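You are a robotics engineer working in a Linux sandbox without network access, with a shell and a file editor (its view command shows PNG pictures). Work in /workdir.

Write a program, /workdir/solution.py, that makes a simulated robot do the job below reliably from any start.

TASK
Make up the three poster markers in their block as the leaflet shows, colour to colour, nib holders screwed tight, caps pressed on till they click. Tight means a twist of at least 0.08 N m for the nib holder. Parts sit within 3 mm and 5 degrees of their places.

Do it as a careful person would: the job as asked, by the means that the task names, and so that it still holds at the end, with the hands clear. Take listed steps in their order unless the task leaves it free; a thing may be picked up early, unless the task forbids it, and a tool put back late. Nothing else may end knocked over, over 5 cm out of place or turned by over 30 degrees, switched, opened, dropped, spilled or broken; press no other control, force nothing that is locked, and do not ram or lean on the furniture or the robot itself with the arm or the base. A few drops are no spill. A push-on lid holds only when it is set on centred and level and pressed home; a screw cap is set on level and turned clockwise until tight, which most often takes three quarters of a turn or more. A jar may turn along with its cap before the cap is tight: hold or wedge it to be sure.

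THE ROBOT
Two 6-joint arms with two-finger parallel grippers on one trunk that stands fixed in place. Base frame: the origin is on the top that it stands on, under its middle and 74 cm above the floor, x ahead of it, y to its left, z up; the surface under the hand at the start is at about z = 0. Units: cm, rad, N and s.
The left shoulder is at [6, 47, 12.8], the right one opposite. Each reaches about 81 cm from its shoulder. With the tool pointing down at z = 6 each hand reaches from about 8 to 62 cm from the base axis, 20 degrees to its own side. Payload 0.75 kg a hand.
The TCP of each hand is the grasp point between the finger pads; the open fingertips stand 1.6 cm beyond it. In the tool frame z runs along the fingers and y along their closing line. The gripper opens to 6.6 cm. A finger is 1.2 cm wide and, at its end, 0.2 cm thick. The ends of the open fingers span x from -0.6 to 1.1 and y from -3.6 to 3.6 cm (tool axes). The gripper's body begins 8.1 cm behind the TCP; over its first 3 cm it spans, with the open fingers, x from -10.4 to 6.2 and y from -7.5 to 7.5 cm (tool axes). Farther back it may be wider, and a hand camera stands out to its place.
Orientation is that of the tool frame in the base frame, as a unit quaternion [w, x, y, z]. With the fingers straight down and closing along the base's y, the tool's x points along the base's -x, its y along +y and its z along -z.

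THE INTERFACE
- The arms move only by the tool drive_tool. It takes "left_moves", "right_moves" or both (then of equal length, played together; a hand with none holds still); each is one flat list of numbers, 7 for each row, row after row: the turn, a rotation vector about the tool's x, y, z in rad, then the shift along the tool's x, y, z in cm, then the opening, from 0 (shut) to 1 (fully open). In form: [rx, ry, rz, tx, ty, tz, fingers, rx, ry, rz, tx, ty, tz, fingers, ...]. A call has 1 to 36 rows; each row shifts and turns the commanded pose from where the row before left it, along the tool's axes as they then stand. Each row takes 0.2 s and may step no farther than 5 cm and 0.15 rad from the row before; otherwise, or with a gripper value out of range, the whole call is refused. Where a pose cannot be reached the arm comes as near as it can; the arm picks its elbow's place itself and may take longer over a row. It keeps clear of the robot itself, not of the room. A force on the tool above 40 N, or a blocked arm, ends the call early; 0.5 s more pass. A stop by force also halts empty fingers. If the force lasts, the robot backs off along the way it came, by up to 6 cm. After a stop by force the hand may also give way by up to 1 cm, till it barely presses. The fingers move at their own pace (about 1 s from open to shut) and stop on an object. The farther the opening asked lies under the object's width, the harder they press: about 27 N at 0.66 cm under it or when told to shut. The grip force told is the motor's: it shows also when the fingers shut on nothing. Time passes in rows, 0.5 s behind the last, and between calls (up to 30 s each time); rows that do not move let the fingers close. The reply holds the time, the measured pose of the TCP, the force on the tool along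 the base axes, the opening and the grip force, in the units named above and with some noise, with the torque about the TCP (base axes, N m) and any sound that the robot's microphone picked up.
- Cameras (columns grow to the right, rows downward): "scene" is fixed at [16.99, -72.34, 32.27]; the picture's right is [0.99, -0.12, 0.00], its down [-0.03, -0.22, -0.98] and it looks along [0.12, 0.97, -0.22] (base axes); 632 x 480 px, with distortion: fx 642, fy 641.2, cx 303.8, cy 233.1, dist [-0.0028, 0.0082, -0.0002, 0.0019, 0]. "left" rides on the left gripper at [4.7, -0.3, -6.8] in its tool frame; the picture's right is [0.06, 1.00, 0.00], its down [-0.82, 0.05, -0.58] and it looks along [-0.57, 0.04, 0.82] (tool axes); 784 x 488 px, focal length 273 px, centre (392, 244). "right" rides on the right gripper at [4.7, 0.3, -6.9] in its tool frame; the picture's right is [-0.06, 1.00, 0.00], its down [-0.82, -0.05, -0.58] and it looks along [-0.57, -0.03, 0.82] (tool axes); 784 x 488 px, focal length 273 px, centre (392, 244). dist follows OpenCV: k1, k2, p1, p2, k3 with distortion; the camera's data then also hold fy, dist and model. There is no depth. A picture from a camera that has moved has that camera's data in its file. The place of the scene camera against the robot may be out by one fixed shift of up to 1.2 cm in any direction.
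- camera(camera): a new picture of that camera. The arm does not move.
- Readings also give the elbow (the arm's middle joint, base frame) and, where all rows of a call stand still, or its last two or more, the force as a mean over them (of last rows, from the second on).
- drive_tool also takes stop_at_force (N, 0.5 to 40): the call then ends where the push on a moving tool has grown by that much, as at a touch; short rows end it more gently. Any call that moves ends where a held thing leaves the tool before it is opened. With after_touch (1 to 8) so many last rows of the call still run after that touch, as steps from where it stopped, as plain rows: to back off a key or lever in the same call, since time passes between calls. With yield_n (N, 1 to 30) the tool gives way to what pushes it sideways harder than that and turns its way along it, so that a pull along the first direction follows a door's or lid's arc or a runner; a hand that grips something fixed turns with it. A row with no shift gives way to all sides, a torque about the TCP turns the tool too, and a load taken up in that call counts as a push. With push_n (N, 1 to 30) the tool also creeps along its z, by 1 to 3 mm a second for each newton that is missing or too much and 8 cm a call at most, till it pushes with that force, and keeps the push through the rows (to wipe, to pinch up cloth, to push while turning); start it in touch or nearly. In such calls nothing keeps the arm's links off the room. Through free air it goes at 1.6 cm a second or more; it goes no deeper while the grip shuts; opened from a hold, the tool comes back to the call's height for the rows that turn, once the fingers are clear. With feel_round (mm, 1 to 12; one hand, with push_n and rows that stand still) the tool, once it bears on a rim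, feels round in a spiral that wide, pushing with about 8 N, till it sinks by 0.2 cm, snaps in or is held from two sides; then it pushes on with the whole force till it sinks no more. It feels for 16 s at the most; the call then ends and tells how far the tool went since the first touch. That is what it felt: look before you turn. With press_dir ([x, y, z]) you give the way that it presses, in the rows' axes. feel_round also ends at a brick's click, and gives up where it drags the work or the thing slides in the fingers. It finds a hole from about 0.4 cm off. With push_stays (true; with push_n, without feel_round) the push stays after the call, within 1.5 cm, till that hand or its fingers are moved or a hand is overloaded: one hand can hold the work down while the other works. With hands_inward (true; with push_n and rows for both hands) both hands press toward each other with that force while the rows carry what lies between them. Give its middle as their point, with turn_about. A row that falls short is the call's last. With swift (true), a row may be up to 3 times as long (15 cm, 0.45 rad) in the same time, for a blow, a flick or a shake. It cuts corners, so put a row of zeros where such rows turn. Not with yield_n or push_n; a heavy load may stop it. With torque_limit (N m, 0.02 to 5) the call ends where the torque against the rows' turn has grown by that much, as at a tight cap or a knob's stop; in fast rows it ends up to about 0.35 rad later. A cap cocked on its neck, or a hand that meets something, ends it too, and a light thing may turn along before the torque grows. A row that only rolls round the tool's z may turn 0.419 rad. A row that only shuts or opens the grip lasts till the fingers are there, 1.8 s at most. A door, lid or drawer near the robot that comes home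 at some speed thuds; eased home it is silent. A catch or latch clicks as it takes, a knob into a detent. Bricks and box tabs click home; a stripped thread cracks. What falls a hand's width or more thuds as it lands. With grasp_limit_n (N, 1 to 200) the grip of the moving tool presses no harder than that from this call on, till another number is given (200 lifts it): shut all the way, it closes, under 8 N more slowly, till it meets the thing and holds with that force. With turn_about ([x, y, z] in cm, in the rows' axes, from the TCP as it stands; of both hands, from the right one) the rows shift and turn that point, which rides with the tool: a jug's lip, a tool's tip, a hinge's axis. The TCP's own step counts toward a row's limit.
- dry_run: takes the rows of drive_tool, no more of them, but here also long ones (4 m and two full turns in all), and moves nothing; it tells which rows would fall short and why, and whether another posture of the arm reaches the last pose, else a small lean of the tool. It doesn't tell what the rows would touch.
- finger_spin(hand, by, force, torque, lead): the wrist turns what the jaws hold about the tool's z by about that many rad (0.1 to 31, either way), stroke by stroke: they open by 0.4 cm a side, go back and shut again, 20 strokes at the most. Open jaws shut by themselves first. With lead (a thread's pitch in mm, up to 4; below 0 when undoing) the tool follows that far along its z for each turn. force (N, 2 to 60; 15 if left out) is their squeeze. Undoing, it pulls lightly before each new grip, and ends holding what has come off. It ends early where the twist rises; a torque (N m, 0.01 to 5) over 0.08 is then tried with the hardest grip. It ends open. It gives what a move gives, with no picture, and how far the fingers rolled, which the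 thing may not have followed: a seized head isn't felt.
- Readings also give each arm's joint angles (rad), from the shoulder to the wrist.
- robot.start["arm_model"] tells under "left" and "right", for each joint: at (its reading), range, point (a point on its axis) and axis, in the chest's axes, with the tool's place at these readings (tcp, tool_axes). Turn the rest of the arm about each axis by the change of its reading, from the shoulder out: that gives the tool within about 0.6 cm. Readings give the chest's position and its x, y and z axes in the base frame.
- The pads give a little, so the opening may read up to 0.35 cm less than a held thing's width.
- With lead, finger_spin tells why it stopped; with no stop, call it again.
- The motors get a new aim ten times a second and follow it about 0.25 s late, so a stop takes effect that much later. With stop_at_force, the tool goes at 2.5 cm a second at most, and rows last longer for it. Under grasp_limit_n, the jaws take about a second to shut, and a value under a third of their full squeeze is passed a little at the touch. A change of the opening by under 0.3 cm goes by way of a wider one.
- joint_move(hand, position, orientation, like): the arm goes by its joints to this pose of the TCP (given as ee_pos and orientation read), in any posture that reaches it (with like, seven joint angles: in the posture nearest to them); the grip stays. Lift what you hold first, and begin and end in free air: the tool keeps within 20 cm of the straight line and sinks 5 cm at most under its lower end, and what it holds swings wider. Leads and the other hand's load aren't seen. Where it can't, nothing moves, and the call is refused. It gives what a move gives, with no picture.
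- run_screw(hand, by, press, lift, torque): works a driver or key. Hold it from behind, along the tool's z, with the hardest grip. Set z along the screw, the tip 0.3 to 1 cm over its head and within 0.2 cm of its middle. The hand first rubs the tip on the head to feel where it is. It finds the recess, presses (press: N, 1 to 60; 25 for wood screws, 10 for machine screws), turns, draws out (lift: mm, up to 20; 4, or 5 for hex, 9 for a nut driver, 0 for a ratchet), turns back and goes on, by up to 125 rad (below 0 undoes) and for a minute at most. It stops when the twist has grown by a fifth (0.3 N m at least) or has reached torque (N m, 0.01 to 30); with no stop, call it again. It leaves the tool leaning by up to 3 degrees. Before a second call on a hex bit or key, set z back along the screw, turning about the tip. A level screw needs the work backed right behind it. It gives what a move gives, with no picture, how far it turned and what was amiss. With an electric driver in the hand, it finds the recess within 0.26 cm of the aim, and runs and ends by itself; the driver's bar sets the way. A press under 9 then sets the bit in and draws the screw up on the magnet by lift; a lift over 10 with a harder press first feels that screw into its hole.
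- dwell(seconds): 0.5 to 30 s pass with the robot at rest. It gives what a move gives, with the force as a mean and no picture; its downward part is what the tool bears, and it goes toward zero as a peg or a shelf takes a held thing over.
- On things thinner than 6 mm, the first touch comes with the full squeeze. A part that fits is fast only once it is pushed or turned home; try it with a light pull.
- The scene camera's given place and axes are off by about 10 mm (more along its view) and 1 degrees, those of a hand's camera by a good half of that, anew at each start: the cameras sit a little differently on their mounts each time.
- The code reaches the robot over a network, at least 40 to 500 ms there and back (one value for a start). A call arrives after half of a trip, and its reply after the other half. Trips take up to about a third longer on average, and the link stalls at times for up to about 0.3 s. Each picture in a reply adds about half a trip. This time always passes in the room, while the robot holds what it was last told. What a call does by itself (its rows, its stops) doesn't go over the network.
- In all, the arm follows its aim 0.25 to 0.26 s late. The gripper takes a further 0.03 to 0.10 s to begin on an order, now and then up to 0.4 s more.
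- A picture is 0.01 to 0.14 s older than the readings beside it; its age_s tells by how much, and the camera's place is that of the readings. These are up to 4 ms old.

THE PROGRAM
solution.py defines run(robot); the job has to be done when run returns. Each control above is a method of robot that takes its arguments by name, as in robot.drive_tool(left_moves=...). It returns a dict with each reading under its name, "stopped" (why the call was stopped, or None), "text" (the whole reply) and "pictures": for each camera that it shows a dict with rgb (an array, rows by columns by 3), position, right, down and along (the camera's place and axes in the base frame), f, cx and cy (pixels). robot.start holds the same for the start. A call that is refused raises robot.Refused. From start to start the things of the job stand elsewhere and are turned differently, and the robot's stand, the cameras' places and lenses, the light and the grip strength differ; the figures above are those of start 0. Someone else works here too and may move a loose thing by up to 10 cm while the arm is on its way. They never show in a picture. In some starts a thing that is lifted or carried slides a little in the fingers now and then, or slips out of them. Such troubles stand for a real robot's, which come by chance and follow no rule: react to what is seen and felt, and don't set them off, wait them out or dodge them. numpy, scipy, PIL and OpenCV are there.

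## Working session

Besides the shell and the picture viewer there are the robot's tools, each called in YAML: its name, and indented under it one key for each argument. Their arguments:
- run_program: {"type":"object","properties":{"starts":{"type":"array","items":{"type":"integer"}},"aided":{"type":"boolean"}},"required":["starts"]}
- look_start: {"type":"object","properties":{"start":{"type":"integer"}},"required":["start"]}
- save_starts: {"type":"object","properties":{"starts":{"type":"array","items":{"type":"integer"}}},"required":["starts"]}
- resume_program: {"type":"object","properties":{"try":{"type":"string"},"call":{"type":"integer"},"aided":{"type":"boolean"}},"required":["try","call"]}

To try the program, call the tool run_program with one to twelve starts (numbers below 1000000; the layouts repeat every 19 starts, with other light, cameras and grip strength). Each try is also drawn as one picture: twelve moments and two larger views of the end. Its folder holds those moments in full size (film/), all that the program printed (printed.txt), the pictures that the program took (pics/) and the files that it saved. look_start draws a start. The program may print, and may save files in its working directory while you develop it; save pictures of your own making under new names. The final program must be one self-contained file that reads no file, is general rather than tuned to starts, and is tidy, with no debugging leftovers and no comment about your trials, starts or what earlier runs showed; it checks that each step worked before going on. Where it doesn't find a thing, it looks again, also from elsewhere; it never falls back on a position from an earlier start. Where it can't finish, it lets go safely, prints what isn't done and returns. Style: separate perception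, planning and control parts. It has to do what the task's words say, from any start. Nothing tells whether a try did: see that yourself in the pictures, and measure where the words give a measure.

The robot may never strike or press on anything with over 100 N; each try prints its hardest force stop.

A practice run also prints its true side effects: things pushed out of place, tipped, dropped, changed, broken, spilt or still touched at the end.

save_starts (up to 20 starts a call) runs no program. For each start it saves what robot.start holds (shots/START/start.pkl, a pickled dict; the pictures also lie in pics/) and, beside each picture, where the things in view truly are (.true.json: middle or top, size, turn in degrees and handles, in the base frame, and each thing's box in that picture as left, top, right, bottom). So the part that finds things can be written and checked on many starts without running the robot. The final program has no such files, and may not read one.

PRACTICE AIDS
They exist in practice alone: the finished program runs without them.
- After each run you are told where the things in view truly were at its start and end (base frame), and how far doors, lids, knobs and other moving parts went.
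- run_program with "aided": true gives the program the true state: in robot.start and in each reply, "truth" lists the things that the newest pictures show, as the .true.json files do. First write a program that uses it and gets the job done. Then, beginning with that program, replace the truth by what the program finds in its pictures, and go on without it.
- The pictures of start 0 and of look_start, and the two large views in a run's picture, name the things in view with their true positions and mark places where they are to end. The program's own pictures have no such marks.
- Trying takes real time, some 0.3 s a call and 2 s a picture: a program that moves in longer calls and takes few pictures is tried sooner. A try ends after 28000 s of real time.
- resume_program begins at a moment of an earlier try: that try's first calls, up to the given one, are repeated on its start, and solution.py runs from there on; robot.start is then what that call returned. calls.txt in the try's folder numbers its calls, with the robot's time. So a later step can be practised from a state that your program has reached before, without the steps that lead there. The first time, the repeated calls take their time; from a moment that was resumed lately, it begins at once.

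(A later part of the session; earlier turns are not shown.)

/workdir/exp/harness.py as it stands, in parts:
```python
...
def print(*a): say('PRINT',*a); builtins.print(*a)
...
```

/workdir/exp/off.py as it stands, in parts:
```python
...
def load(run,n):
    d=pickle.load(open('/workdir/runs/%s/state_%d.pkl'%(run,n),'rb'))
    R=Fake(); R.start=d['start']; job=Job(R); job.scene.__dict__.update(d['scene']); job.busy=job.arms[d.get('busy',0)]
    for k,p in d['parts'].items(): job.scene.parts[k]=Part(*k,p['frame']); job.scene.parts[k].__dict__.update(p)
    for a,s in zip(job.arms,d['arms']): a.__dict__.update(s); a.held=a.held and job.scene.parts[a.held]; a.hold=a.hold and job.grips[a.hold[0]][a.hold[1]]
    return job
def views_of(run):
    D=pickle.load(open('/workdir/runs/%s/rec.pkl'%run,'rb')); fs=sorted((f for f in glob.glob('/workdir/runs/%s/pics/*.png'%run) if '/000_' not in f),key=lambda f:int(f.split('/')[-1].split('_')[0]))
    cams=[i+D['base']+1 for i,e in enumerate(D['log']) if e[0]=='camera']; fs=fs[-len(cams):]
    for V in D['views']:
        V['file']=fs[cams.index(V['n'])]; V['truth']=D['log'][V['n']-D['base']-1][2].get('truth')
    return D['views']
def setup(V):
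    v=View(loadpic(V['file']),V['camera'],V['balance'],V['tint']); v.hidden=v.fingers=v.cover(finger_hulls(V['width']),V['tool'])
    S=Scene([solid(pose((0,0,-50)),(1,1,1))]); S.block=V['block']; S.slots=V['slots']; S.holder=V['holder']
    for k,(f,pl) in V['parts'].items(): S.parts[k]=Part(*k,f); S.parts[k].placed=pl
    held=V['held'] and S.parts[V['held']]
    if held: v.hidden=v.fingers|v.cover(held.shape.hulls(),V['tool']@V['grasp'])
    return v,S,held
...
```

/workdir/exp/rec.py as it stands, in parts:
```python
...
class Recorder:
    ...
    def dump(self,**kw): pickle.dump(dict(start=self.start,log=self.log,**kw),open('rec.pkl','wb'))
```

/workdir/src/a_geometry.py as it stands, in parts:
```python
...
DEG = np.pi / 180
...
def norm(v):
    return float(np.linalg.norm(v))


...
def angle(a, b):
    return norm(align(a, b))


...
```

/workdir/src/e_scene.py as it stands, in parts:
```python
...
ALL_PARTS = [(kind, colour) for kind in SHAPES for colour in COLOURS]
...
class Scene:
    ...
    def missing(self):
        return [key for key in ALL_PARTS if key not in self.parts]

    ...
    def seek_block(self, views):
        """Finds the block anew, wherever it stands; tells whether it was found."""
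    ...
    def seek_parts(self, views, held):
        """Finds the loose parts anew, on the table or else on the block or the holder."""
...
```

run_program:
  starts: [46,47,48,49,50,51]
  aided: true

```text
start 46: the program ran to its end; ended at 442 s after 189 calls; force stops 0; side effects: none; picture: runs/047_start46/film.png
truly, at the start (base frame, cm): marker block middle [39.3, 8.9, 1.7], turned -4.0 degrees; marker barrel middle [19.2, 31.5, 1.1], turned -81.0 degrees; ink cartridge middle [32.7, -17.5, 6.4], turned -63.0 degrees; marker barrel middle [35.4, 17.7, 1.1], turned -77.0 degrees; ink cartridge middle [34.7, -21.5, 6.4], turned -63.0 degrees; marker barrel middle [33.6, 26.5, 1.1], turned -90.0 degrees; ink cartridge middle [30.6, -13.5, 6.4], turned -63.0 degrees; nib holder middle [43.2, -11.4, 2.7], turned -92.0 degrees; marker cap middle [21.5, -13.2, 1.6], turned 87.0 degrees; nib holder middle [17.9, 21.4, 2.7], turned -101.0 degrees; marker cap middle [16.4, -4.3, 1.6], turned 166.0 degrees; nib holder middle [45.0, -1.3, 2.7], turned 92.0 degrees; marker cap middle [22.6, 0.5, 1.6], turned 114.0 degrees; cartridge holder middle [32.7, -17.5, 2.0], turned -63.0 degrees; memo cube middle [36.0, -32.0, 2.5], turned -94.0 degrees; memo cube middle [26.5, -31.5, 2.5], turned -87.0 degrees
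truly, at the end (base frame, cm): marker block middle [39.3, 8.9, 1.7], turned -4.0 degrees; marker barrel middle [33.1, 9.4, 5.9], turned -94.0 degrees; ink cartridge middle [34.2, 7.5, 9.2], turned -88.0 degrees; marker barrel middle [35.4, 17.7, 1.1], turned -77.0 degrees; ink cartridge middle [27.7, -24.8, 2.7], turned -78.0 degrees; marker barrel middle [33.6, 26.5, 1.1], turned -90.0 degrees; ink cartridge middle [43.1, -4.5, 0.6], turned -5.0 degrees; nib holder middle [31.7, -1.7, 2.7], turned -79.0 degrees; marker cap middle [28.3, -5.8, 1.6], turned 89.0 degrees; nib holder middle [31.0, 11.1, 6.1], turned -95.0 degrees; marker cap middle [39.9, 9.5, 4.3], turned 157.0 degrees; nib holder middle [45.6, 9.7, 4.7], turned 90.0 degrees; marker cap middle [25.4, 0.2, 1.6], turned 112.0 degrees; memo cube middle [26.5, -31.5, 2.5], turned -87.0 degrees; memo cube middle [36.0, -32.0, 2.5], turned -94.0 degrees; cartridge holder middle [32.5, -17.4, 2.0], turned -64.0 degrees

start 47: the program ran to its end; ended at 360 s after 181 calls; force stops 0; side effects: none; picture: runs/047_start47/film.png
truly, at the start (base frame, cm): marker block middle [26.9, 16.7, 1.7], turned -19.0 degrees; marker barrel middle [37.9, 40.1, 1.1], turned -98.0 degrees; ink cartridge middle [37.3, -2.1, 6.4], turned -98.0 degrees; marker barrel middle [27.5, 26.6, 1.1], turned -90.0 degrees; ink cartridge middle [36.7, -6.6, 6.4], turned -98.0 degrees; marker barrel middle [22.7, 33.7, 1.1], turned -61.0 degrees; ink cartridge middle [37.9, 2.3, 6.4], turned -98.0 degrees; nib holder middle [26.5, 6.3, 2.7], turned 2.0 degrees; marker cap middle [28.8, -0.4, 1.6], turned 136.0 degrees; nib holder middle [10.9, -8.0, 2.7], turned -159.0 degrees; marker cap middle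 [18.5, 5.9, 1.6], turned 33.0 degrees; nib holder middle [37.0, 27.2, 2.7], turned 67.0 degrees; marker cap middle [17.9, -3.5, 1.6], turned 157.0 degrees; cartridge holder middle [37.3, -2.1, 2.0], turned -98.0 degrees; memo cube middle [36.0, -27.0, 2.5], turned -94.0 degrees; memo cube middle [26.5, -26.5, 2.5], turned -87.0 degrees
truly, at the end (base frame, cm): marker block middle [26.9, 16.7, 1.7], turned -19.0 degrees; marker barrel middle [37.3, 39.9, 1.1], turned -104.0 degrees; ink cartridge middle [23.0, 8.0, 0.6], turned -104.0 degrees; marker barrel middle [27.5, 26.6, 1.1], turned -90.0 degrees; ink cartridge middle [30.9, -19.7, 0.6], turned -136.0 degrees; marker barrel middle [22.7, 33.7, 1.1], turned -61.0 degrees; ink cartridge middle [33.0, 14.5, 6.6], turned -79.0 degrees; nib holder middle [26.0, 5.4, 2.7], turned -1.0 degrees; marker cap middle [10.4, 4.7, 1.6], turned -138.0 degrees; nib holder middle [14.0, -7.5, 1.2], turned 139.0 degrees; marker cap middle [22.5, 10.6, 1.1], turned -17.0 degrees; nib holder middle [37.0, 26.6, 2.7], turned 68.0 degrees; marker cap middle [34.7, 12.8, 4.5], turned 96.0 degrees; memo cube middle [26.5, -26.5, 2.5], turned -87.0 degrees; memo cube middle [36.0, -27.0, 2.5], turned -94.0 degrees; memo cube middle [26.0, -36.0, 2.5], turned -85.0 degrees

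start 48: the program ran to its end; ended at 380 s after 172 calls; force stops 0; side effects: none; picture: runs/047_start48/film.png
truly, at the start (base frame, cm): marker block middle [13.8, 1.5, 1.7], turned 92.0 degrees; marker barrel middle [26.2, 30.2, 1.1], turned -88.0 degrees; ink cartridge middle [31.1, -22.6, 6.4], turned -94.0 degrees; marker barrel middle [28.2, 10.6, 1.1], turned -95.0 degrees; ink cartridge middle [30.8, -27.1, 6.4], turned -94.0 degrees; marker barrel middle [32.8, 23.6, 1.1], turned -88.0 degrees; ink cartridge middle [31.4, -18.1, 6.4], turned -94.0 degrees; nib holder middle [32.9, 0.3, 2.7], turned 118.0 degrees; marker cap middle [23.6, -2.2, 1.6], turned -155.0 degrees; nib holder middle [39.3, 2.1, 2.7], turned -15.0 degrees; marker cap middle [19.9, -30.5, 1.6], turned -167.0 degrees; nib holder middle [21.9, -22.6, 2.7], turned 135.0 degrees; marker cap middle [12.4, -34.2, 1.6], turned 60.0 degrees; cartridge holder middle [31.1, -22.6, 2.0], turned -94.0 degrees; memo cube middle [31.0, -37.0, 2.5], turned -94.0 degrees; memo cube middle [21.5, -36.5, 2.5], turned -87.0 degrees
truly, at the end (base frame, cm): marker block middle [13.8, 1.5, 1.7], turned 92.0 degrees; marker barrel middle [15.2, -3.8, 8.5], turned 95.0 degrees; ink cartridge middle [20.1, -8.8, 5.8], turned -75.0 degrees; marker barrel middle [28.2, 10.6, 1.1], turned -95.0 degrees; ink cartridge middle [23.7, -19.3, 0.6], turned -172.0 degrees; marker barrel middle [32.8, 23.6, 1.1], turned -88.0 degrees; ink cartridge middle [27.4, -5.6, 5.8], turned -99.0 degrees; nib holder middle [31.7, -0.9, 2.7], turned 79.0 degrees; marker cap middle [29.8, 5.0, 1.6], turned -153.0 degrees; nib holder middle [35.1, 2.1, 1.2], turned -49.0 degrees; marker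 cap middle [19.8, -1.2, 1.1], turned 75.0 degrees; nib holder middle [22.2, -21.5, 2.7], turned 130.0 degrees; marker cap middle [12.4, -34.2, 1.6], turned 60.0 degrees; cartridge holder middle [31.0, -22.6, 2.0], turned -94.0 degrees; memo cube middle [21.5, -36.5, 2.5], turned -87.0 degrees; memo cube middle [31.0, -37.0, 2.5], turned -94.0 degrees

start 49: the program ran to its end; ended at 396 s after 187 calls; force stops 0; side effects: none; picture: runs/047_start49/film.png
truly, at the start (base frame, cm): marker block middle [12.0, 13.0, 1.7], turned 178.0 degrees; marker barrel middle [29.3, 33.5, 1.1], turned -74.0 degrees; ink cartridge middle [35.0, -15.6, 6.4], turned -118.0 degrees; marker barrel middle [35.3, 23.4, 1.1], turned -90.0 degrees; ink cartridge middle [32.9, -19.6, 6.4], turned -118.0 degrees; marker barrel middle [14.4, 29.0, 1.1], turned -114.0 degrees; ink cartridge middle [37.1, -11.6, 6.4], turned -118.0 degrees; nib holder middle [24.1, -11.9, 2.7], turned -10.0 degrees; marker cap middle [18.6, 22.0, 1.6], turned 91.0 degrees; nib holder middle [24.5, 1.4, 2.7], turned -116.0 degrees; marker cap middle [42.9, -28.1, 1.6], turned 48.0 degrees; nib holder middle [17.6, 3.6, 2.7], turned 34.0 degrees; marker cap middle [40.6, 1.8, 1.6], turned -6.0 degrees; cartridge holder middle [35.0, -15.6, 2.0], turned -118.0 degrees; marker leaflet middle [57.7, 0.2, 13.3], turned -89.0 degrees; memo cube middle [31.0, -32.0, 2.5], turned -94.0 degrees
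truly, at the end (base frame, cm): marker block middle [12.0, 13.0, 1.7], turned 178.0 degrees; marker barrel middle [19.6, 5.0, 1.1], turned -31.0 degrees; ink cartridge middle [38.2, -6.8, 0.6], turned -67.0 degrees; marker barrel middle [35.3, 23.4, 1.1], turned -90.0 degrees; ink cartridge middle [19.2, 2.0, 0.6], turned -131.0 degrees; marker barrel middle [14.4, 29.0, 1.1], turned -114.0 degrees; ink cartridge middle [22.8, 10.8, 2.0], turned -173.0 degrees; nib holder middle [32.7, 15.8, 1.2], turned -79.0 degrees; marker cap middle [17.7, 12.3, 4.3], turned 45.0 degrees; nib holder middle [24.2, 7.2, 1.2], turned -72.0 degrees; marker cap middle [39.4, -4.0, 1.6], turned 8.0 degrees; nib holder middle [16.0, 1.8, 2.7], turned 27.0 degrees; marker cap middle [28.4, -0.5, 1.6], turned -33.0 degrees; memo cube middle [21.5, -31.5, 2.5], turned -87.0 degrees; memo cube middle [31.0, -32.0, 2.5], turned -94.0 degrees; cartridge holder middle [34.8, -16.3, 2.0], turned -117.0 degrees

start 50: the program ran to its end; ended at 356 s after 186 calls; force stops 0; side effects: none; picture: runs/047_start50/film.png
truly, at the start (base frame, cm): marker block middle [19.4, -1.1, 1.7], turned 5.0 degrees; marker barrel middle [37.7, 30.1, 1.1], turned -107.0 degrees; ink cartridge middle [36.2, -23.0, 6.4], turned -87.0 degrees; marker barrel middle [21.4, 16.4, 1.1], turned -76.0 degrees; ink cartridge middle [36.5, -27.5, 6.4], turned -87.0 degrees; marker barrel middle [19.7, 24.7, 1.1], turned -105.0 degrees; ink cartridge middle [36.0, -18.5, 6.4], turned -87.0 degrees; nib holder middle [37.2, -3.8, 2.7], turned 131.0 degrees; marker cap middle [19.8, 7.6, 1.6], turned 42.0 degrees; nib holder middle [32.6, 8.8, 2.7], turned 124.0 degrees; marker cap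 middle [15.7, -13.9, 1.6], turned 58.0 degrees; nib holder middle [22.3, -17.8, 2.7], turned 61.0 degrees; marker cap middle [25.1, -12.3, 1.6], turned -57.0 degrees; cartridge holder middle [36.2, -23.0, 2.0], turned -87.0 degrees; marker leaflet middle [54.8, 3.5, 13.3], turned -101.0 degrees; memo cube middle [31.0, -37.0, 2.5], turned -94.0 degrees
truly, at the end (base frame, cm): marker block middle [19.4, -1.1, 1.7], turned 5.0 degrees; marker barrel middle [39.4, 25.9, 1.1], turned -85.0 degrees; ink cartridge middle [34.6, -19.4, 9.8], turned -79.0 degrees; marker barrel middle [21.4, 16.4, 1.1], turned -76.0 degrees; ink cartridge middle [37.1, -35.9, 0.6], turned -176.0 degrees; marker barrel middle [19.7, 24.7, 1.1], turned -105.0 degrees; ink cartridge middle [35.1, -8.5, 0.6], turned 3.0 degrees; nib holder middle [15.0, -16.5, 1.2], turned -179.0 degrees; marker cap middle [17.0, 4.5, 1.6], turned 33.0 degrees; nib holder middle [30.0, 8.7, 1.2], turned 173.0 degrees; marker cap middle [6.2, -12.7, 1.1], turned 140.0 degrees; nib holder middle [21.7, -0.8, 4.6], turned -149.0 degrees; marker cap middle [27.6, 2.1, 4.5], turned -139.0 degrees; memo cube middle [21.5, -36.5, 2.5], turned -87.0 degrees; cartridge holder middle [36.2, -23.0, 2.0], turned -88.0 degrees; memo cube middle [31.0, -37.0, 2.5], turned -94.0 degrees

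start 51: the program ran to its end; ended at 374 s after 176 calls; force stops 0; side effects: none; picture: runs/047_start51/film.png
truly, at the start (base frame, cm): marker block middle [27.5, 6.9, 1.7], turned 164.0 degrees; marker barrel middle [14.6, 35.0, 1.1], turned -95.0 degrees; ink cartridge middle [26.3, -9.5, 6.4], turned -99.0 degrees; marker barrel middle [35.3, 25.4, 1.1], turned -119.0 degrees; ink cartridge middle [25.6, -14.0, 6.4], turned -99.0 degrees; marker barrel middle [20.0, 25.9, 1.1], turned -86.0 degrees; ink cartridge middle [27.1, -5.1, 6.4], turned -99.0 degrees; nib holder middle [12.8, -5.9, 2.7], turned 11.0 degrees; marker cap middle [10.0, 3.1, 1.6], turned -132.0 degrees; nib holder middle [45.7, -8.5, 2.7], turned -75.0 degrees; marker cap middle [18.8, -11.8, 1.6], turned -152.0 degrees; nib holder middle [44.8, -21.9, 2.7], turned -62.0 degrees; marker cap middle [10.1, -14.1, 1.6], turned -172.0 degrees; cartridge holder middle [26.3, -9.5, 2.0], turned -99.0 degrees; memo cube middle [31.0, -27.0, 2.5], turned -94.0 degrees; memo cube middle [21.5, -26.5, 2.5], turned -87.0 degrees
truly, at the end (base frame, cm): marker block middle [27.5, 6.9, 1.7], turned 164.0 degrees; marker barrel middle [24.1, 9.1, 4.5], turned 1.0 degrees; ink cartridge middle [24.9, -0.3, 0.6], turned 93.0 degrees; marker barrel middle [35.3, 25.4, 1.1], turned -119.0 degrees; ink cartridge middle [28.1, 4.3, 9.2], turned -109.0 degrees; marker barrel middle [20.0, 25.9, 1.1], turned -86.0 degrees; ink cartridge middle [22.7, 6.7, 5.8], turned -106.0 degrees; nib holder middle [21.2, 3.3, 1.2], turned -106.0 degrees; marker cap middle [12.0, 11.0, 1.6], turned -120.0 degrees; nib holder middle [31.7, 4.1, 4.6], turned 56.0 degrees; marker cap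 middle [37.4, 12.5, 1.1], turned -69.0 degrees; nib holder middle [44.7, -20.2, 2.7], turned -72.0 degrees; marker cap middle [14.9, -2.7, 1.1], turned 48.0 degrees; memo cube middle [31.0, -27.0, 2.5], turned -94.0 degrees; memo cube middle [21.5, -26.5, 2.5], turned -87.0 degrees; memo cube middle [30.5, -36.5, 2.5], turned -96.0 degrees
```

```bash
cd /workdir && cat > exp/fall.py <<'EOF'
# offline test of the search for fallen parts on run 047
from exp.off import *
import time
NAMES={'marker barrel':'barrel','ink cartridge':'cartridge','nib holder':'nib holder','marker cap':'cap'}
def scatter(s):
    run='047_start%d'%s
    n=max(int(f.split('_')[-1][:-4]) for f in glob.glob('/workdir/runs/%s/state_*.pkl'%run))
    job=load(run,n); Vs=[V for V in views_of(run) if V['n']>n-48 and V['held'] is None and V['tool'][2,3]>22]
    truth={}
    for V in Vs:
        for t in V['truth'] or []:
            if t['name'] in NAMES: truth[t['name'],tuple(np.round(t['centre']))]=t
    return job,Vs,list(truth.values())
def match(part,truth):
    c=[t for t in truth if NAMES[t['name']]==part.kind]
    t=min(c,key=lambda t:norm(np.array(t['centre'])-part.middle)); return t,part.middle-t['centre'],angle(part.frame[:3,2],Z)/DEG
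if __name__=='__main__':
  for s in map(int,sys.argv[1:]):
    job,Vs,truth=scatter(s); S=job.scene; gone=S.missing(); t0=time.time()
    views=[setup(V)[0] for V in Vs]
    S.seek_block(views); S.seek_parts(views,[None,None]); used=[]
    print('==',s,len(views),'%.0fs'%(time.time()-t0))
    for key in ALL_PARTS:
        if key in S.parts:
            p=S.parts[key]; t,e,tilt=match(p,truth); used.append(id(t))
            if key in gone: print('  ',str(p).ljust(17),t['centre'],'tilt',t['tilt'],'| %.0f'%tilt,'err',e.round(1),'score %.1f'%p.score,'' if norm(e)<1.2 and abs(tilt-t['tilt'])<12 else '<<<<')
    for t in truth:
        if id(t) not in used: print('   NOT FOUND',t['name'],t['centre'],t['tilt'])
    pickle.dump({k:p.frame for k,p in S.parts.items()},open('/tmp/found%d.pkl'%s,'wb'))
EOF
nproc; for s in 46 47 48 49 50 51; do ./py exp/fall.py $s > /tmp/f$s.txt 2>&1 & done; wait; cat /tmp/f4[6-9].txt /tmp/f5[01].txt | grep -E '==|<<<|NOT|Error'; cat /tmp/f4[6-9].txt /tmp/f5[01].txt | grep -c score
```

```text
2
== 46 20 75s
   blue cartridge    [27.7, -24.8, 2.7] tilt 113 | 90 err [ 0.3 -0.  -2.1] score 1.1 <<<<
   blue cap          [39.9, 9.5, 4.3] tilt 70 | 90 err [-0.1 -0.4  0.3] score 2.5 <<<<
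   NOT FOUND ink cartridge [34.2, 7.5, 9.2] 9
   NOT FOUND nib holder [45.6, 9.7, 4.7] 70
== 47 20 64s
   red barrel        [37.3, 39.9, 1.1] tilt 90 | 90 err [ 1.  -0.8 -0. ] score 3.6 <<<<
   blue cap          [10.4, 4.7, 1.6] tilt 0 | 90 err [  4.4 -11.9  -0.5] score 4.6 <<<<
   NOT FOUND nib holder [26.0, 5.4, 2.7] 0
   NOT FOUND nib holder [14.0, -7.5, 1.2] 90
   NOT FOUND marker cap [22.5, 10.6, 1.1] 90
   NOT FOUND marker cap [34.7, 12.8, 4.5] 90
== 48 20 64s
   red barrel        [28.2, 10.6, 1.1] tilt 90 | 90 err [ 3.2 -9.5  0. ] score 0.7 <<<<
   blue cap          [29.8, 5.0, 1.6] tilt 0 | 90 err [ 5.  -3.9 -0.5] score 5.6 <<<<
   NOT FOUND marker barrel [15.2, -3.8, 8.5] 0
   NOT FOUND nib holder [35.1, 2.1, 1.2] 90
   NOT FOUND marker cap [19.8, -1.2, 1.1] 90
== 49 20 60s
   green cartridge   [22.8, 10.8, 2.0] tilt 75 | 90 err [ 0.3 -1.1 -1.4] score 1.6 <<<<
   red cap           [17.7, 12.3, 4.3] tilt 67 | 90 err [16.5  3.4 -3.2] score 4.1 <<<<
   blue cap          [39.4, -4.0, 1.6] tilt 112 | 90 err [ 0.5 -0.5 -0.5] score 4.6 <<<<
   NOT FOUND nib holder [32.7, 15.8, 1.2] 90
== 50 20 74s
   NOT FOUND ink cartridge [34.6, -19.4, 9.8] 0
== 51 20 70s
   green cartridge   [22.7, 6.7, 5.8] tilt 35 | 6 err [ 0.4 -1.3  0.6] score 1.1 <<<<
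   blue cartridge    [28.1, 4.3, 9.2] tilt 0 | 1 err [-0.9 -2.6 -2.8] score 0.7 <<<<
50
```

```bash
cd /workdir; ls; wc -l src/*.py solution*.py; cat cfg.txt; cat build.sh; diff -rq src bak/src_039
```

```text
bak
build.sh
cfg.txt
cfg2.txt
dev.py
exp
last.sh
lg.sh
mont.py
pics
py
runs
shots
solution.py
solution_039.py
src
src_ctx4
start0
tools.py
view
   237 src/a_geometry.py
   260 src/b_vision.py
   181 src/c_shapes.py
    97 src/d_finding.py
   356 src/e_scene.py
   366 src/f_planning.py
   167 src/g_arm.py
   407 src/h_hands.py
   201 src/i_job.py
  2430 solution.py
  2247 solution_039.py
  6949 total
{}
#!/bin/bash
cd /workdir; cat src/[a-z]_*.py "$@" > solution.py
Files src/a_geometry.py and bak/src_039/a_geometry.py differ
Files src/e_scene.py and bak/src_039/e_scene.py differ
Files src/g_arm.py and bak/src_039/g_arm.py differ
Files src/h_hands.py and bak/src_039/h_hands.py differ
Files src/i_job.py and bak/src_039/i_job.py differ
```

```bash
cd /workdir; cat src/a_geometry.py src/b_vision.py
```

```text
import itertools

import cv2
import numpy as np
from scipy.spatial.transform import Rotation

# ======================================================================
# Geometry: poses are 4 x 4 matrices, lengths are cm, angles are rad
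# ======================================================================

X, Y, Z = np.eye(3)
DEG = np.pi / 180


def unit(v):
    v = np.asarray(v, float)
    return v / np.maximum(np.linalg.norm(v, axis=-1, keepdims=True), 1e-12)


def norm(v):
    return float(np.linalg.norm(v))


def rot(vector):
    return cv2.Rodrigues(np.asarray(vector, float))[0]


def rotvec(matrix):
    return Rotation.from_matrix(matrix[:3, :3]).as_rotvec()


def pose(position=(0, 0, 0), rotation=None):
    t = np.eye(4)
    t[:3, 3] = position
    if rotation is not None:
        t[:3, :3] = rotation[:3, :3]
    return t


def inv(t):
    return pose(-t[:3, :3].T @ t[:3, 3], t[:3, :3].T)


def apply(t, points):
    return np.asarray(points, float) @ t[:3, :3].T + t[:3, 3]


def twist(x):
    """The pose for six numbers: a shift, then a rotation vector."""
    return pose(x[:3], rot(x[3:6]))


def untwist(t):
    return np.r_[t[:3, 3], rotvec(t)]


def shifted(t, shift):
    return pose(t[:3, 3] + shift, t)


def turned(t, vector, about):
    """The pose t, turned by a rotation vector about a point."""
    r = rot(vector)
    return pose(about + r @ (t[:3, 3] - about), r @ t[:3, :3])


def between(a, b, share):
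    return pose(a[:3, 3] + share * (b[:3, 3] - a[:3, 3]),
                a[:3, :3] @ rot(share * rotvec(a[:3, :3].T @ b[:3, :3])))


def align(a, b):
    """The shortest rotation vector that takes direction a to direction b."""
    axis = np.cross(unit(a), unit(b))
    if norm(axis) < 1e-9 and np.dot(a, b) < 0:
        return np.pi * unit(np.cross(a, X if abs(unit(a)[0]) < 0.9 else Y))
    return unit(axis) * np.arctan2(norm(axis), np.dot(unit(a), unit(b)))


def angle(a, b):
    return norm(align(a, b))


def wrap(a, period=2 * np.pi):
    return (a + period / 2) % period - period / 2


def heading(v):
    return float(np.arctan2(v[1], v[0]))


def swing(a, b, axis):
    """The signed angle about an axis from direction a to direction b."""
    return float(np.arctan2(np.linalg.det([axis, a, b]), a @ b - (a @ axis) * (b @ axis)))


def gauss_newton(residuals, x, rounds=4, step=1e-4):
    """Least squares; returns the solution and its information matrix."""
    x = np.array(x, float)
    for _ in range(rounds):
        r = residuals(x)
        jac = np.stack([(residuals(x + step * e) - r) / step for e in np.eye(len(x))], 1)
        info = jac.T @ jac
        dx = np.linalg.solve(info + 1e-9 * np.eye(len(x)), -jac.T @ r)
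        x += dx
        if np.abs(dx).max() < 1e-5:
            break
    return x, info


class Chain:
    """Kinematics of one arm, from the robot's own description of it."""

    def __init__(self, model, chest):
        self.used = [i for i, axis in enumerate(model["axis"]) if norm(axis) > 0.5]
        self.zero = np.array(model["at"])[self.used]
        self.low, self.high = np.array(model["range"])[self.used].T
        self.points = np.array(model["point"])[self.used] + chest
        self.axes = unit(np.array(model["axis"])[self.used])
        u, _, v = np.linalg.svd(np.array(model["tool_axes"]).T)
        self.tool = pose(np.array(model["tcp"]) + chest, u @ v)
        self.shoulder = self.points[1]

    def frames(self, q):
        """The tool's pose, and a point and the direction of each joint's axis."""
        t, points, axes = np.eye(4), [], []
        for point, axis, turn in zip(self.points, self.axes, q - self.zero):
            points.append(t[:3, :3] @ point + t[:3, 3])
            axes.append(t[:3, :3] @ axis)
            r = rot(axis * turn)
            t = t @ pose(point - r @ point, r)
        return t @ self.tool, np.array(points), np.array(axes)

    def forward(self, q):
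        return self.frames(q)[0]

    def jacobian(self, q):
        t, points, axes = self.frames(q)
        return t, np.vstack([np.cross(axes, t[:3, 3] - points).T, axes.T])

    def inverse(self, goal, q):
        """The joint angles near q that give the goal, or None."""
        q = np.array(q, float)
        scale = np.array([1, 1, 1, 20, 20, 20.0])
        for _ in range(40):
            t, jac = self.jacobian(q)
            error = scale * np.r_[goal[:3, 3] - t[:3, 3], rotvec(goal[:3, :3] @ t[:3, :3].T)]
            if norm(error) < 1e-3:
                return q
            jac = scale[:, None] * jac
            dq = np.linalg.solve(jac.T @ jac + 0.02 * np.eye(6), jac.T @ error)
            q += dq * min(1.0, 0.35 / np.abs(dq).max())
        return None

    def postures(self, goal):
        """The elbow-up joint angles that give the goal, in closed form: none, one or two sets."""
        (base, shoulder, elbow, _, wrist, _), axes = self.points, self.axes
        motion = goal @ inv(self.tool)
        centre = apply(motion, wrist)
        upper, lower = elbow - shoulder, wrist - elbow
        cosine = (norm(centre - shoulder) ** 2 - upper @ upper - lower @ lower) / (2 * norm(upper) * norm(lower))
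        if abs(cosine) > 1:
            return []
        waist = swing(wrist - base, centre - base, axes[0])
        bend = np.arccos(cosine) - swing(upper, lower, axes[2])
        facing, bent = rot(axes[0] * waist), rot(axes[2] * bend)
        lift = swing(upper + bent @ lower, facing.T @ (centre - shoulder), axes[1])
        rest = (facing @ rot(axes[1] * lift) @ bent).T @ motion[:3, :3]
        straight = rot(-axes[4] * self.zero[4]) @ axes[5]
        size, found = np.arccos(np.clip(straight @ rest @ axes[5], -1, 1)), []
        for pitch in (size - self.zero[4], -size - self.zero[4]):
            pitched = rot(axes[4] * pitch)
            twirl = swing(pitched @ axes[5], rest @ axes[5], axes[3])
            roll = swing(axes[4], (rot(axes[3] * twirl) @ pitched).T @ rest @ axes[4], axes[5])
            q = wrap(self.zero + [waist, lift, bend, twirl, pitch, roll])
            if self.margin(q) > 0:
                found.append(q)
        return found

    def margin(self, q):
        return float(min((q - self.low).min(), (self.high - q).min()))


def balls(points, radius):
    points = np.atleast_2d(points)
    return np.c_[points, np.full(len(points), radius)]


def solid(frame, half, rounding=0.0):
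    """A box about the frame's origin, its edges along z rounded outward."""
    return inv(frame), np.asarray(half, float), rounding


def rod(a, b, radius):
    return solid(pose((a + b) / 2, rot(align(Z, b - a))), (0, 0, norm(b - a) / 2), radius)


class Room:
    """The table and all that stands on it."""

    def __init__(self, solids):
        self.solids = solids
        frames = np.array([s[0] for s in solids])
        self.turns, self.shifts = frames[:, :3, :3].transpose(0, 2, 1), frames[:, None, :3, 3]
        self.halves = np.array([s[1] for s in solids])[:, None]
        self.roundings = np.array([s[2] for s in solids])[:, None]

    def plus(self, solids):
        return Room(self.solids + solids)

    def distances(self, points, which=slice(None)):
        d = np.abs(points @ self.turns[which] + self.shifts[which]) - self.halves[which]
        out = np.maximum(d, 0)
        flat = np.hypot(out[..., 0], out[..., 1]) + np.minimum(np.maximum(d[..., 0], d[..., 1]), 0) - self.roundings[which]
        return np.hypot(np.maximum(flat, 0), out[..., 2]) + np.minimum(np.maximum(flat, d[..., 2]), 0)

    def hides(self, points, eye, margin=0.1):
        """Which points lie in or behind a solid, seen from the eye."""
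        start = points @ self.turns + self.shifts
        way = eye[None] @ self.turns + self.shifts - start + 1e-9
        half = self.halves + self.roundings[..., None] * [1, 1, 0] + margin
        a, b = (-half - start) / way, (half - start) / way
        enter, leave = np.minimum(a, b).max(-1), np.maximum(a, b).min(-1)
        return ((enter < leave) & (leave > 0) & (enter < 1)).any(0)

    def clearance(self, frame, local, table=True):
        """How far balls, given in a frame, stay from everything; more than 4 cm counts as 4."""
        points, radii = apply(frame, local[:, :3]), local[:, 3]
        middle = points.mean(0, keepdims=True)
        near = self.distances(middle)[:, 0] < (np.linalg.norm(points - middle, axis=1) + radii).max() + 4
        least = min((self.distances(points, near) - radii).min(), 4.0) if near.any() else 4.0
        return float(min(least, (points[:, 2] - radii).min()) if table else least)

    def arm_clearance(self, chain, q, hand, table=True):
        tool, joints, _ = chain.frames(q)
        forearm = balls(joints[2] + np.outer(np.linspace(0.3, 1, 6), joints[4] - joints[2]), 4.0)
        return min(self.clearance(tool, hand, table), self.clearance(np.eye(4), forearm))


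# ======================================================================
# Perception: pictures, colours and the fitting of outlines to edges
# ======================================================================

COLOURS = ("red", "green", "blue")
GAMMA = 2.2
FRINGE = 0.25


def ramp(x, low, high):
    return np.clip((x - low) / (high - low), 0, 1)


class View:
    """One picture with its camera's pose (columns: right, down, along).

    The mask fingers marks the pixels behind the fingers, hidden also those behind what they hold.
    """

    def __init__(self, picture, camera, balance=(1.0, 1.0, 1.0), table_tint=(0.0, 0.0)):
        self.image = picture["rgb"].astype(np.float32) * np.float32(balance)
        self.table_tint = table_tint
        self.height, self.width = self.image.shape[:2]
        self.focal = np.array([picture["f"], picture.get("fy", picture["f"])], float)
        self.centre = np.array([picture["cx"], picture["cy"]], float) - 0.5
        self.camera = camera
        self.fingers = self.hidden = np.zeros((self.height, self.width), bool)
        self.maps = {}

    def pixels(self, local):
        return self.focal * local[..., :2] / np.maximum(local[..., 2:], 0.3) + self.centre

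    def project(self, points):
        return self.pixels(apply(inv(self.camera), points))

    def rays(self, uv):
        xy = (np.asarray(uv, float) - self.centre) / self.focal
        return unit(np.concatenate([xy, np.ones_like(xy[..., :1])], -1)) @ self.camera[:3, :3].T

    def on_level(self, uv, z):
        rays, eye = self.rays(uv), self.camera[:3, 3]
        return eye + rays * (z - eye[2]) / np.minimum(rays[..., 2:], -1e-3)

    def inside(self, uv, border=2):
        return ((uv[..., 0] > border) & (uv[..., 0] < self.width - 1 - border)
                & (uv[..., 1] > border) & (uv[..., 1] < self.height - 1 - border))

    def lookup(self, layer, uv):
        uv = np.rint(uv).astype(int)
        return layer[np.clip(uv[..., 1], 0, self.height - 1), np.clip(uv[..., 0], 0, self.width - 1)]

    def cover(self, hulls, frame, margin=3):
        """The pixels behind convex pieces that are given in some frame."""
        mask = np.zeros((self.height, self.width), np.uint8)
        local = inv(self.camera) @ frame
        for hull in hulls:
            seen = apply(local, hull)
            if seen[:, 2].max() > 0.5:
                corners = cv2.convexHull(np.int32(np.clip(self.pixels(seen), -9000, 9000)))
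                cv2.fillConvexPoly(mask, corners, 1)
                cv2.polylines(mask, [corners], True, 1, 2 * margin + 1)
        return mask > 0

    def blobs(self, mask, smallest):
        """The pixels of each connected region, as arrays of (column, row)."""
        count, labels, stats, _ = cv2.connectedComponentsWithStats(mask.astype(np.uint8))
        found = []
        for k in range(1, count):
            x, y, w, h, area = stats[k]
            if area >= smallest:
                found.append(np.argwhere(labels[y:y + h, x:x + w] == k)[:, ::-1] + [x, y])
        return found

    def levels(self):
        if "levels" not in self.maps:
            self.maps["levels"] = np.log(cv2.GaussianBlur(self.image, (0, 0), 0.7) + 8)
        return self.maps["levels"]

    def shows(self, points):
        """The pixels of points, and which of the points are in the picture and not hidden."""
        local = apply(inv(self.camera), points)
        uv = self.pixels(local)
        return uv, self.inside(uv) & (local[..., 2] > 2) & ~self.lookup(self.hidden, uv)

    def layer(self, name):
        """How much each pixel looks like the named material, from 0 to 1."""
        if name not in self.maps:
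            r, g, b = cv2.split(self.levels())
            if name == "red":
                value = ramp(r - g - 0.5 * np.abs(g - b), 0.2, 0.5)
            elif name == "green":
                value = ramp(0.8 * (g - r) + 0.6 * (g - b), 0.1, 0.38) * ramp(g - b, 0.05, 0.25)
            elif name == "blue":
                value = ramp(b - g, 0.03, 0.22)
            elif name == "tint":
                value = np.max([self.layer(colour) for colour in COLOURS], 0)
            elif name == "white":
                spread = np.maximum(np.maximum(r, g), b) - np.minimum(np.minimum(r, g), b)
                value = ramp(spread, 0.34, 0.16) * ramp(g, 3.85, 4.2)
            elif name == "table":
                value = ramp(np.hypot((r - g - self.table_tint[0]) / 0.1, (g - b - self.table_tint[1]) / 0.13), 1.6, 0.8)
                value *= ramp(g, 3.3, 3.7)
            else:
                value = g / 0.5 if name == "light" else -g / 0.5
            self.maps[name] = value.astype(np.float32)
        return self.maps[name]

    def edges(self, uv, normals, material, reach):
        """Seeks along each outward normal for where the material ends.

        Returns the distances in pixels and a weight for each, 0 where there is no edge.
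        """
        steps = np.arange(-reach - 3.5, reach + 3.6, 0.5)
        line = uv[:, None] + steps[None, :, None] * normals[:, None]
        along = normals[:, None, ::-1] * [1.0, -1.0]

        def sample(layer):
            grids = [(line + k * along).astype(np.float32) for k in (-1.2, 0, 1.2)]
            return sum(cv2.remap(layer, g, None, cv2.INTER_LINEAR, borderMode=cv2.BORDER_REPLICATE)
                       for g in grids) / 3

        colour = sample(self.image)
        change = np.linalg.norm(colour[:, 2:-6] - colour[:, 6:-2], axis=2)
        if material == "any":
            drop = np.ones_like(change)
        else:
            share = sample(self.layer(material))
            drop = (share[:, :-8] + share[:, 1:-7] - share[:, 7:-1] - share[:, 8:]) / 2
        middle = steps[4:-4]
        score = np.minimum(drop, 1) * np.sqrt(change) * np.exp(-0.5 * (middle / (reach + 0.5)) ** 2)
        score[:, :3] = score[:, -3:] = -1
        rows, best = np.arange(len(uv)), score.argmax(1)
        window = colour[rows[:, None], np.clip(best[:, None] + np.arange(-2, 11), 0, len(steps) - 1)]
        contrast = window[:, 1:4].mean(1) - window[:, -4:-1].mean(1)
        light = (window / 100) ** GAMMA
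        level = np.einsum("nkc,nc->nk", light, unit(light[:, 1:4].mean(1) - light[:, -4:-1].mean(1)))
        slope = level[:, :-2] - level[:, 2:]
        slope = np.maximum(slope - 0.4 * slope.max(1, keepdims=True), 0) + 1e-9
        offset = middle[best] + slope @ np.arange(-2.5, 2.6, 0.5) / slope.sum(1) + FRINGE * (material in COLOURS)
        found = uv + offset[:, None] * normals
        weight = ramp(drop[rows, best], 0.2, 0.5) * ramp(np.linalg.norm(contrast, axis=1), 8, 30)
        return offset, weight * self.inside(found, 3) * self.inside(uv, 3)


class Outline:
    """Points on the edges of a model, with the material on their inner side."""

    def __init__(self):
        self.parts = []

    def add(self, points, tangents, outward, material, weight=1.0):
        points = np.atleast_2d(points)
        if len(points):
            self.parts.append((points, np.broadcast_to(tangents, points.shape),
                               np.broadcast_to(outward, points.shape), material, weight))
        return self

    def line(self, a, b, outward, material, count=8, weight=1.0, trim=0.1):
        a, b = np.asarray(a, float), np.asarray(b, float)
        share = np.linspace(trim, 1 - trim, count)[:, None]
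        return self.add(a + share * (b - a), unit(b - a), outward, material, weight)

    def without(self, hidden):
        """The outline less the points for which hidden(points) holds."""
        outline = Outline()
        if self.parts:
            ends = np.cumsum([len(part[0]) for part in self.parts])
            shown = np.split(~hidden(np.vstack([part[0] for part in self.parts])), ends[:-1])
            for (points, tangents, outward, material, weight), keep in zip(self.parts, shown):
                outline.add(points[keep], tangents[keep], outward[keep], material, weight)
        return outline

    def include(self, other, lift=0.0):
        self.parts += [(points + lift * Z, *rest) for points, *rest in other.parts]
        return self

    def rectangle(self, centre, size, material, count=6, weight=1.0, trim=0.15):
        for u, v, a, b in ((X, Y, size[0], size[1]), (Y, X, size[1], size[0])):
            for side in (-1, 1):
                mid = centre + side * u * a / 2
                self.line(mid - v * b / 2, mid + v * b / 2, side * u, material,
                          max(3, round(count * b / max(size))), weight, trim)
        return self


class Matches:
    """The edges found in one view for the outline of one model."""

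    def __init__(self, view, outline, local, reach, hidden=None):
        points, normals, targets, weights = [], [], [], []
        by_material = {}
        for part in outline.parts:
            by_material.setdefault(part[3], []).append(part)
        for material, parts in by_material.items():
            p, tangent, outward = (np.vstack([part[k] for part in parts]) for k in range(3))
            w = np.concatenate([np.full(len(part[0]), part[4]) for part in parts])
            seen = apply(local, p)
            uv = view.pixels(seen)
            n = unit(view.pixels(apply(local, p + 0.01 * tangent)) - uv)[:, ::-1] * [1, -1]
            n *= np.sign(np.sum(n * (view.pixels(apply(local, p + 0.01 * outward)) - uv), 1))[:, None]
            keep = view.inside(uv, 4) & (seen[:, 2] > 1.5)
            if hidden is not None:
                keep &= ~view.lookup(hidden, uv)
            if not keep.any():
                continue
            offset, weight = view.edges(uv[keep], n[keep], material, reach)
            points.append(p[keep])
            normals.append(n[keep])
            targets.append(uv[keep] + offset[:, None] * n[keep])
            weights.append(weight * w[keep])
        self.view = view
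        self.points = np.vstack(points + [np.zeros((0, 3))])
        self.normals = np.vstack(normals + [np.zeros((0, 2))])
        self.targets = np.vstack(targets + [np.zeros((0, 2))])
        self.weights = np.concatenate(weights + [np.zeros(0)])

    def errors(self, local):
        return np.sum((self.view.pixels(apply(local, self.points)) - self.targets) * self.normals, 1)

    def trust(self, local, scale):
        return self.weights / (1 + (self.errors(local) / scale) ** 2) ** 2

    def support(self, local):
        """The share of the outline that lies on edges, and how many points that is."""
        good = float(np.sum(np.minimum(self.weights * 2, 1) * (np.abs(self.errors(local)) < 1.2)))
        return good / max(len(self.points), 1), good


class Fit:
    """Moves a model till its outline lies on the edges in one or more views.

    sights holds (view, hidden pixels or None); place(x) gives the model's pose in the views'
    frame; shape(eye, k) gives its outline for view k; spread is how far x may stray from zero.
    """

    def __init__(self, sights, place, shape, spread, reaches=(8, 5, 3, 2), x=None):
        spread = np.asarray(spread, float)
        eyes = [inv(view.camera) for view, _ in sights]
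        x = np.zeros(len(spread)) if x is None else np.array(x, float)

        def match(reach):
            locals_ = [eye @ place(x) for eye in eyes]
            return [Matches(view, shape(inv(local)[:3, 3], k), local, reach, hidden)
                    for k, ((view, hidden), local) in enumerate(zip(sights, locals_))]

        def residuals(y):
            at = place(y)
            return np.concatenate([w * m.errors(eye @ at) for w, m, eye in zip(weights, matches, eyes)] + [y / spread])

        for reach in reaches:
            matches = match(reach)
            for scale in (reach, reach / 2.5):
                weights = [np.sqrt(m.trust(eye @ place(x), scale)) / max(reach / 3, 0.6) for m, eye in zip(matches, eyes)]
                x, self.info = gauss_newton(residuals, x, 2)
        self.x, self.pose, self.matches = x, place(x), matches
        self.sigma = np.sqrt(np.diag(np.linalg.inv(self.info)))
        self.count = sum(m.support(eye @ self.pose)[1] for m, eye in zip(matches, eyes))
        self.share = self.count / max(sum(len(m.points) for m in matches), 1)
```

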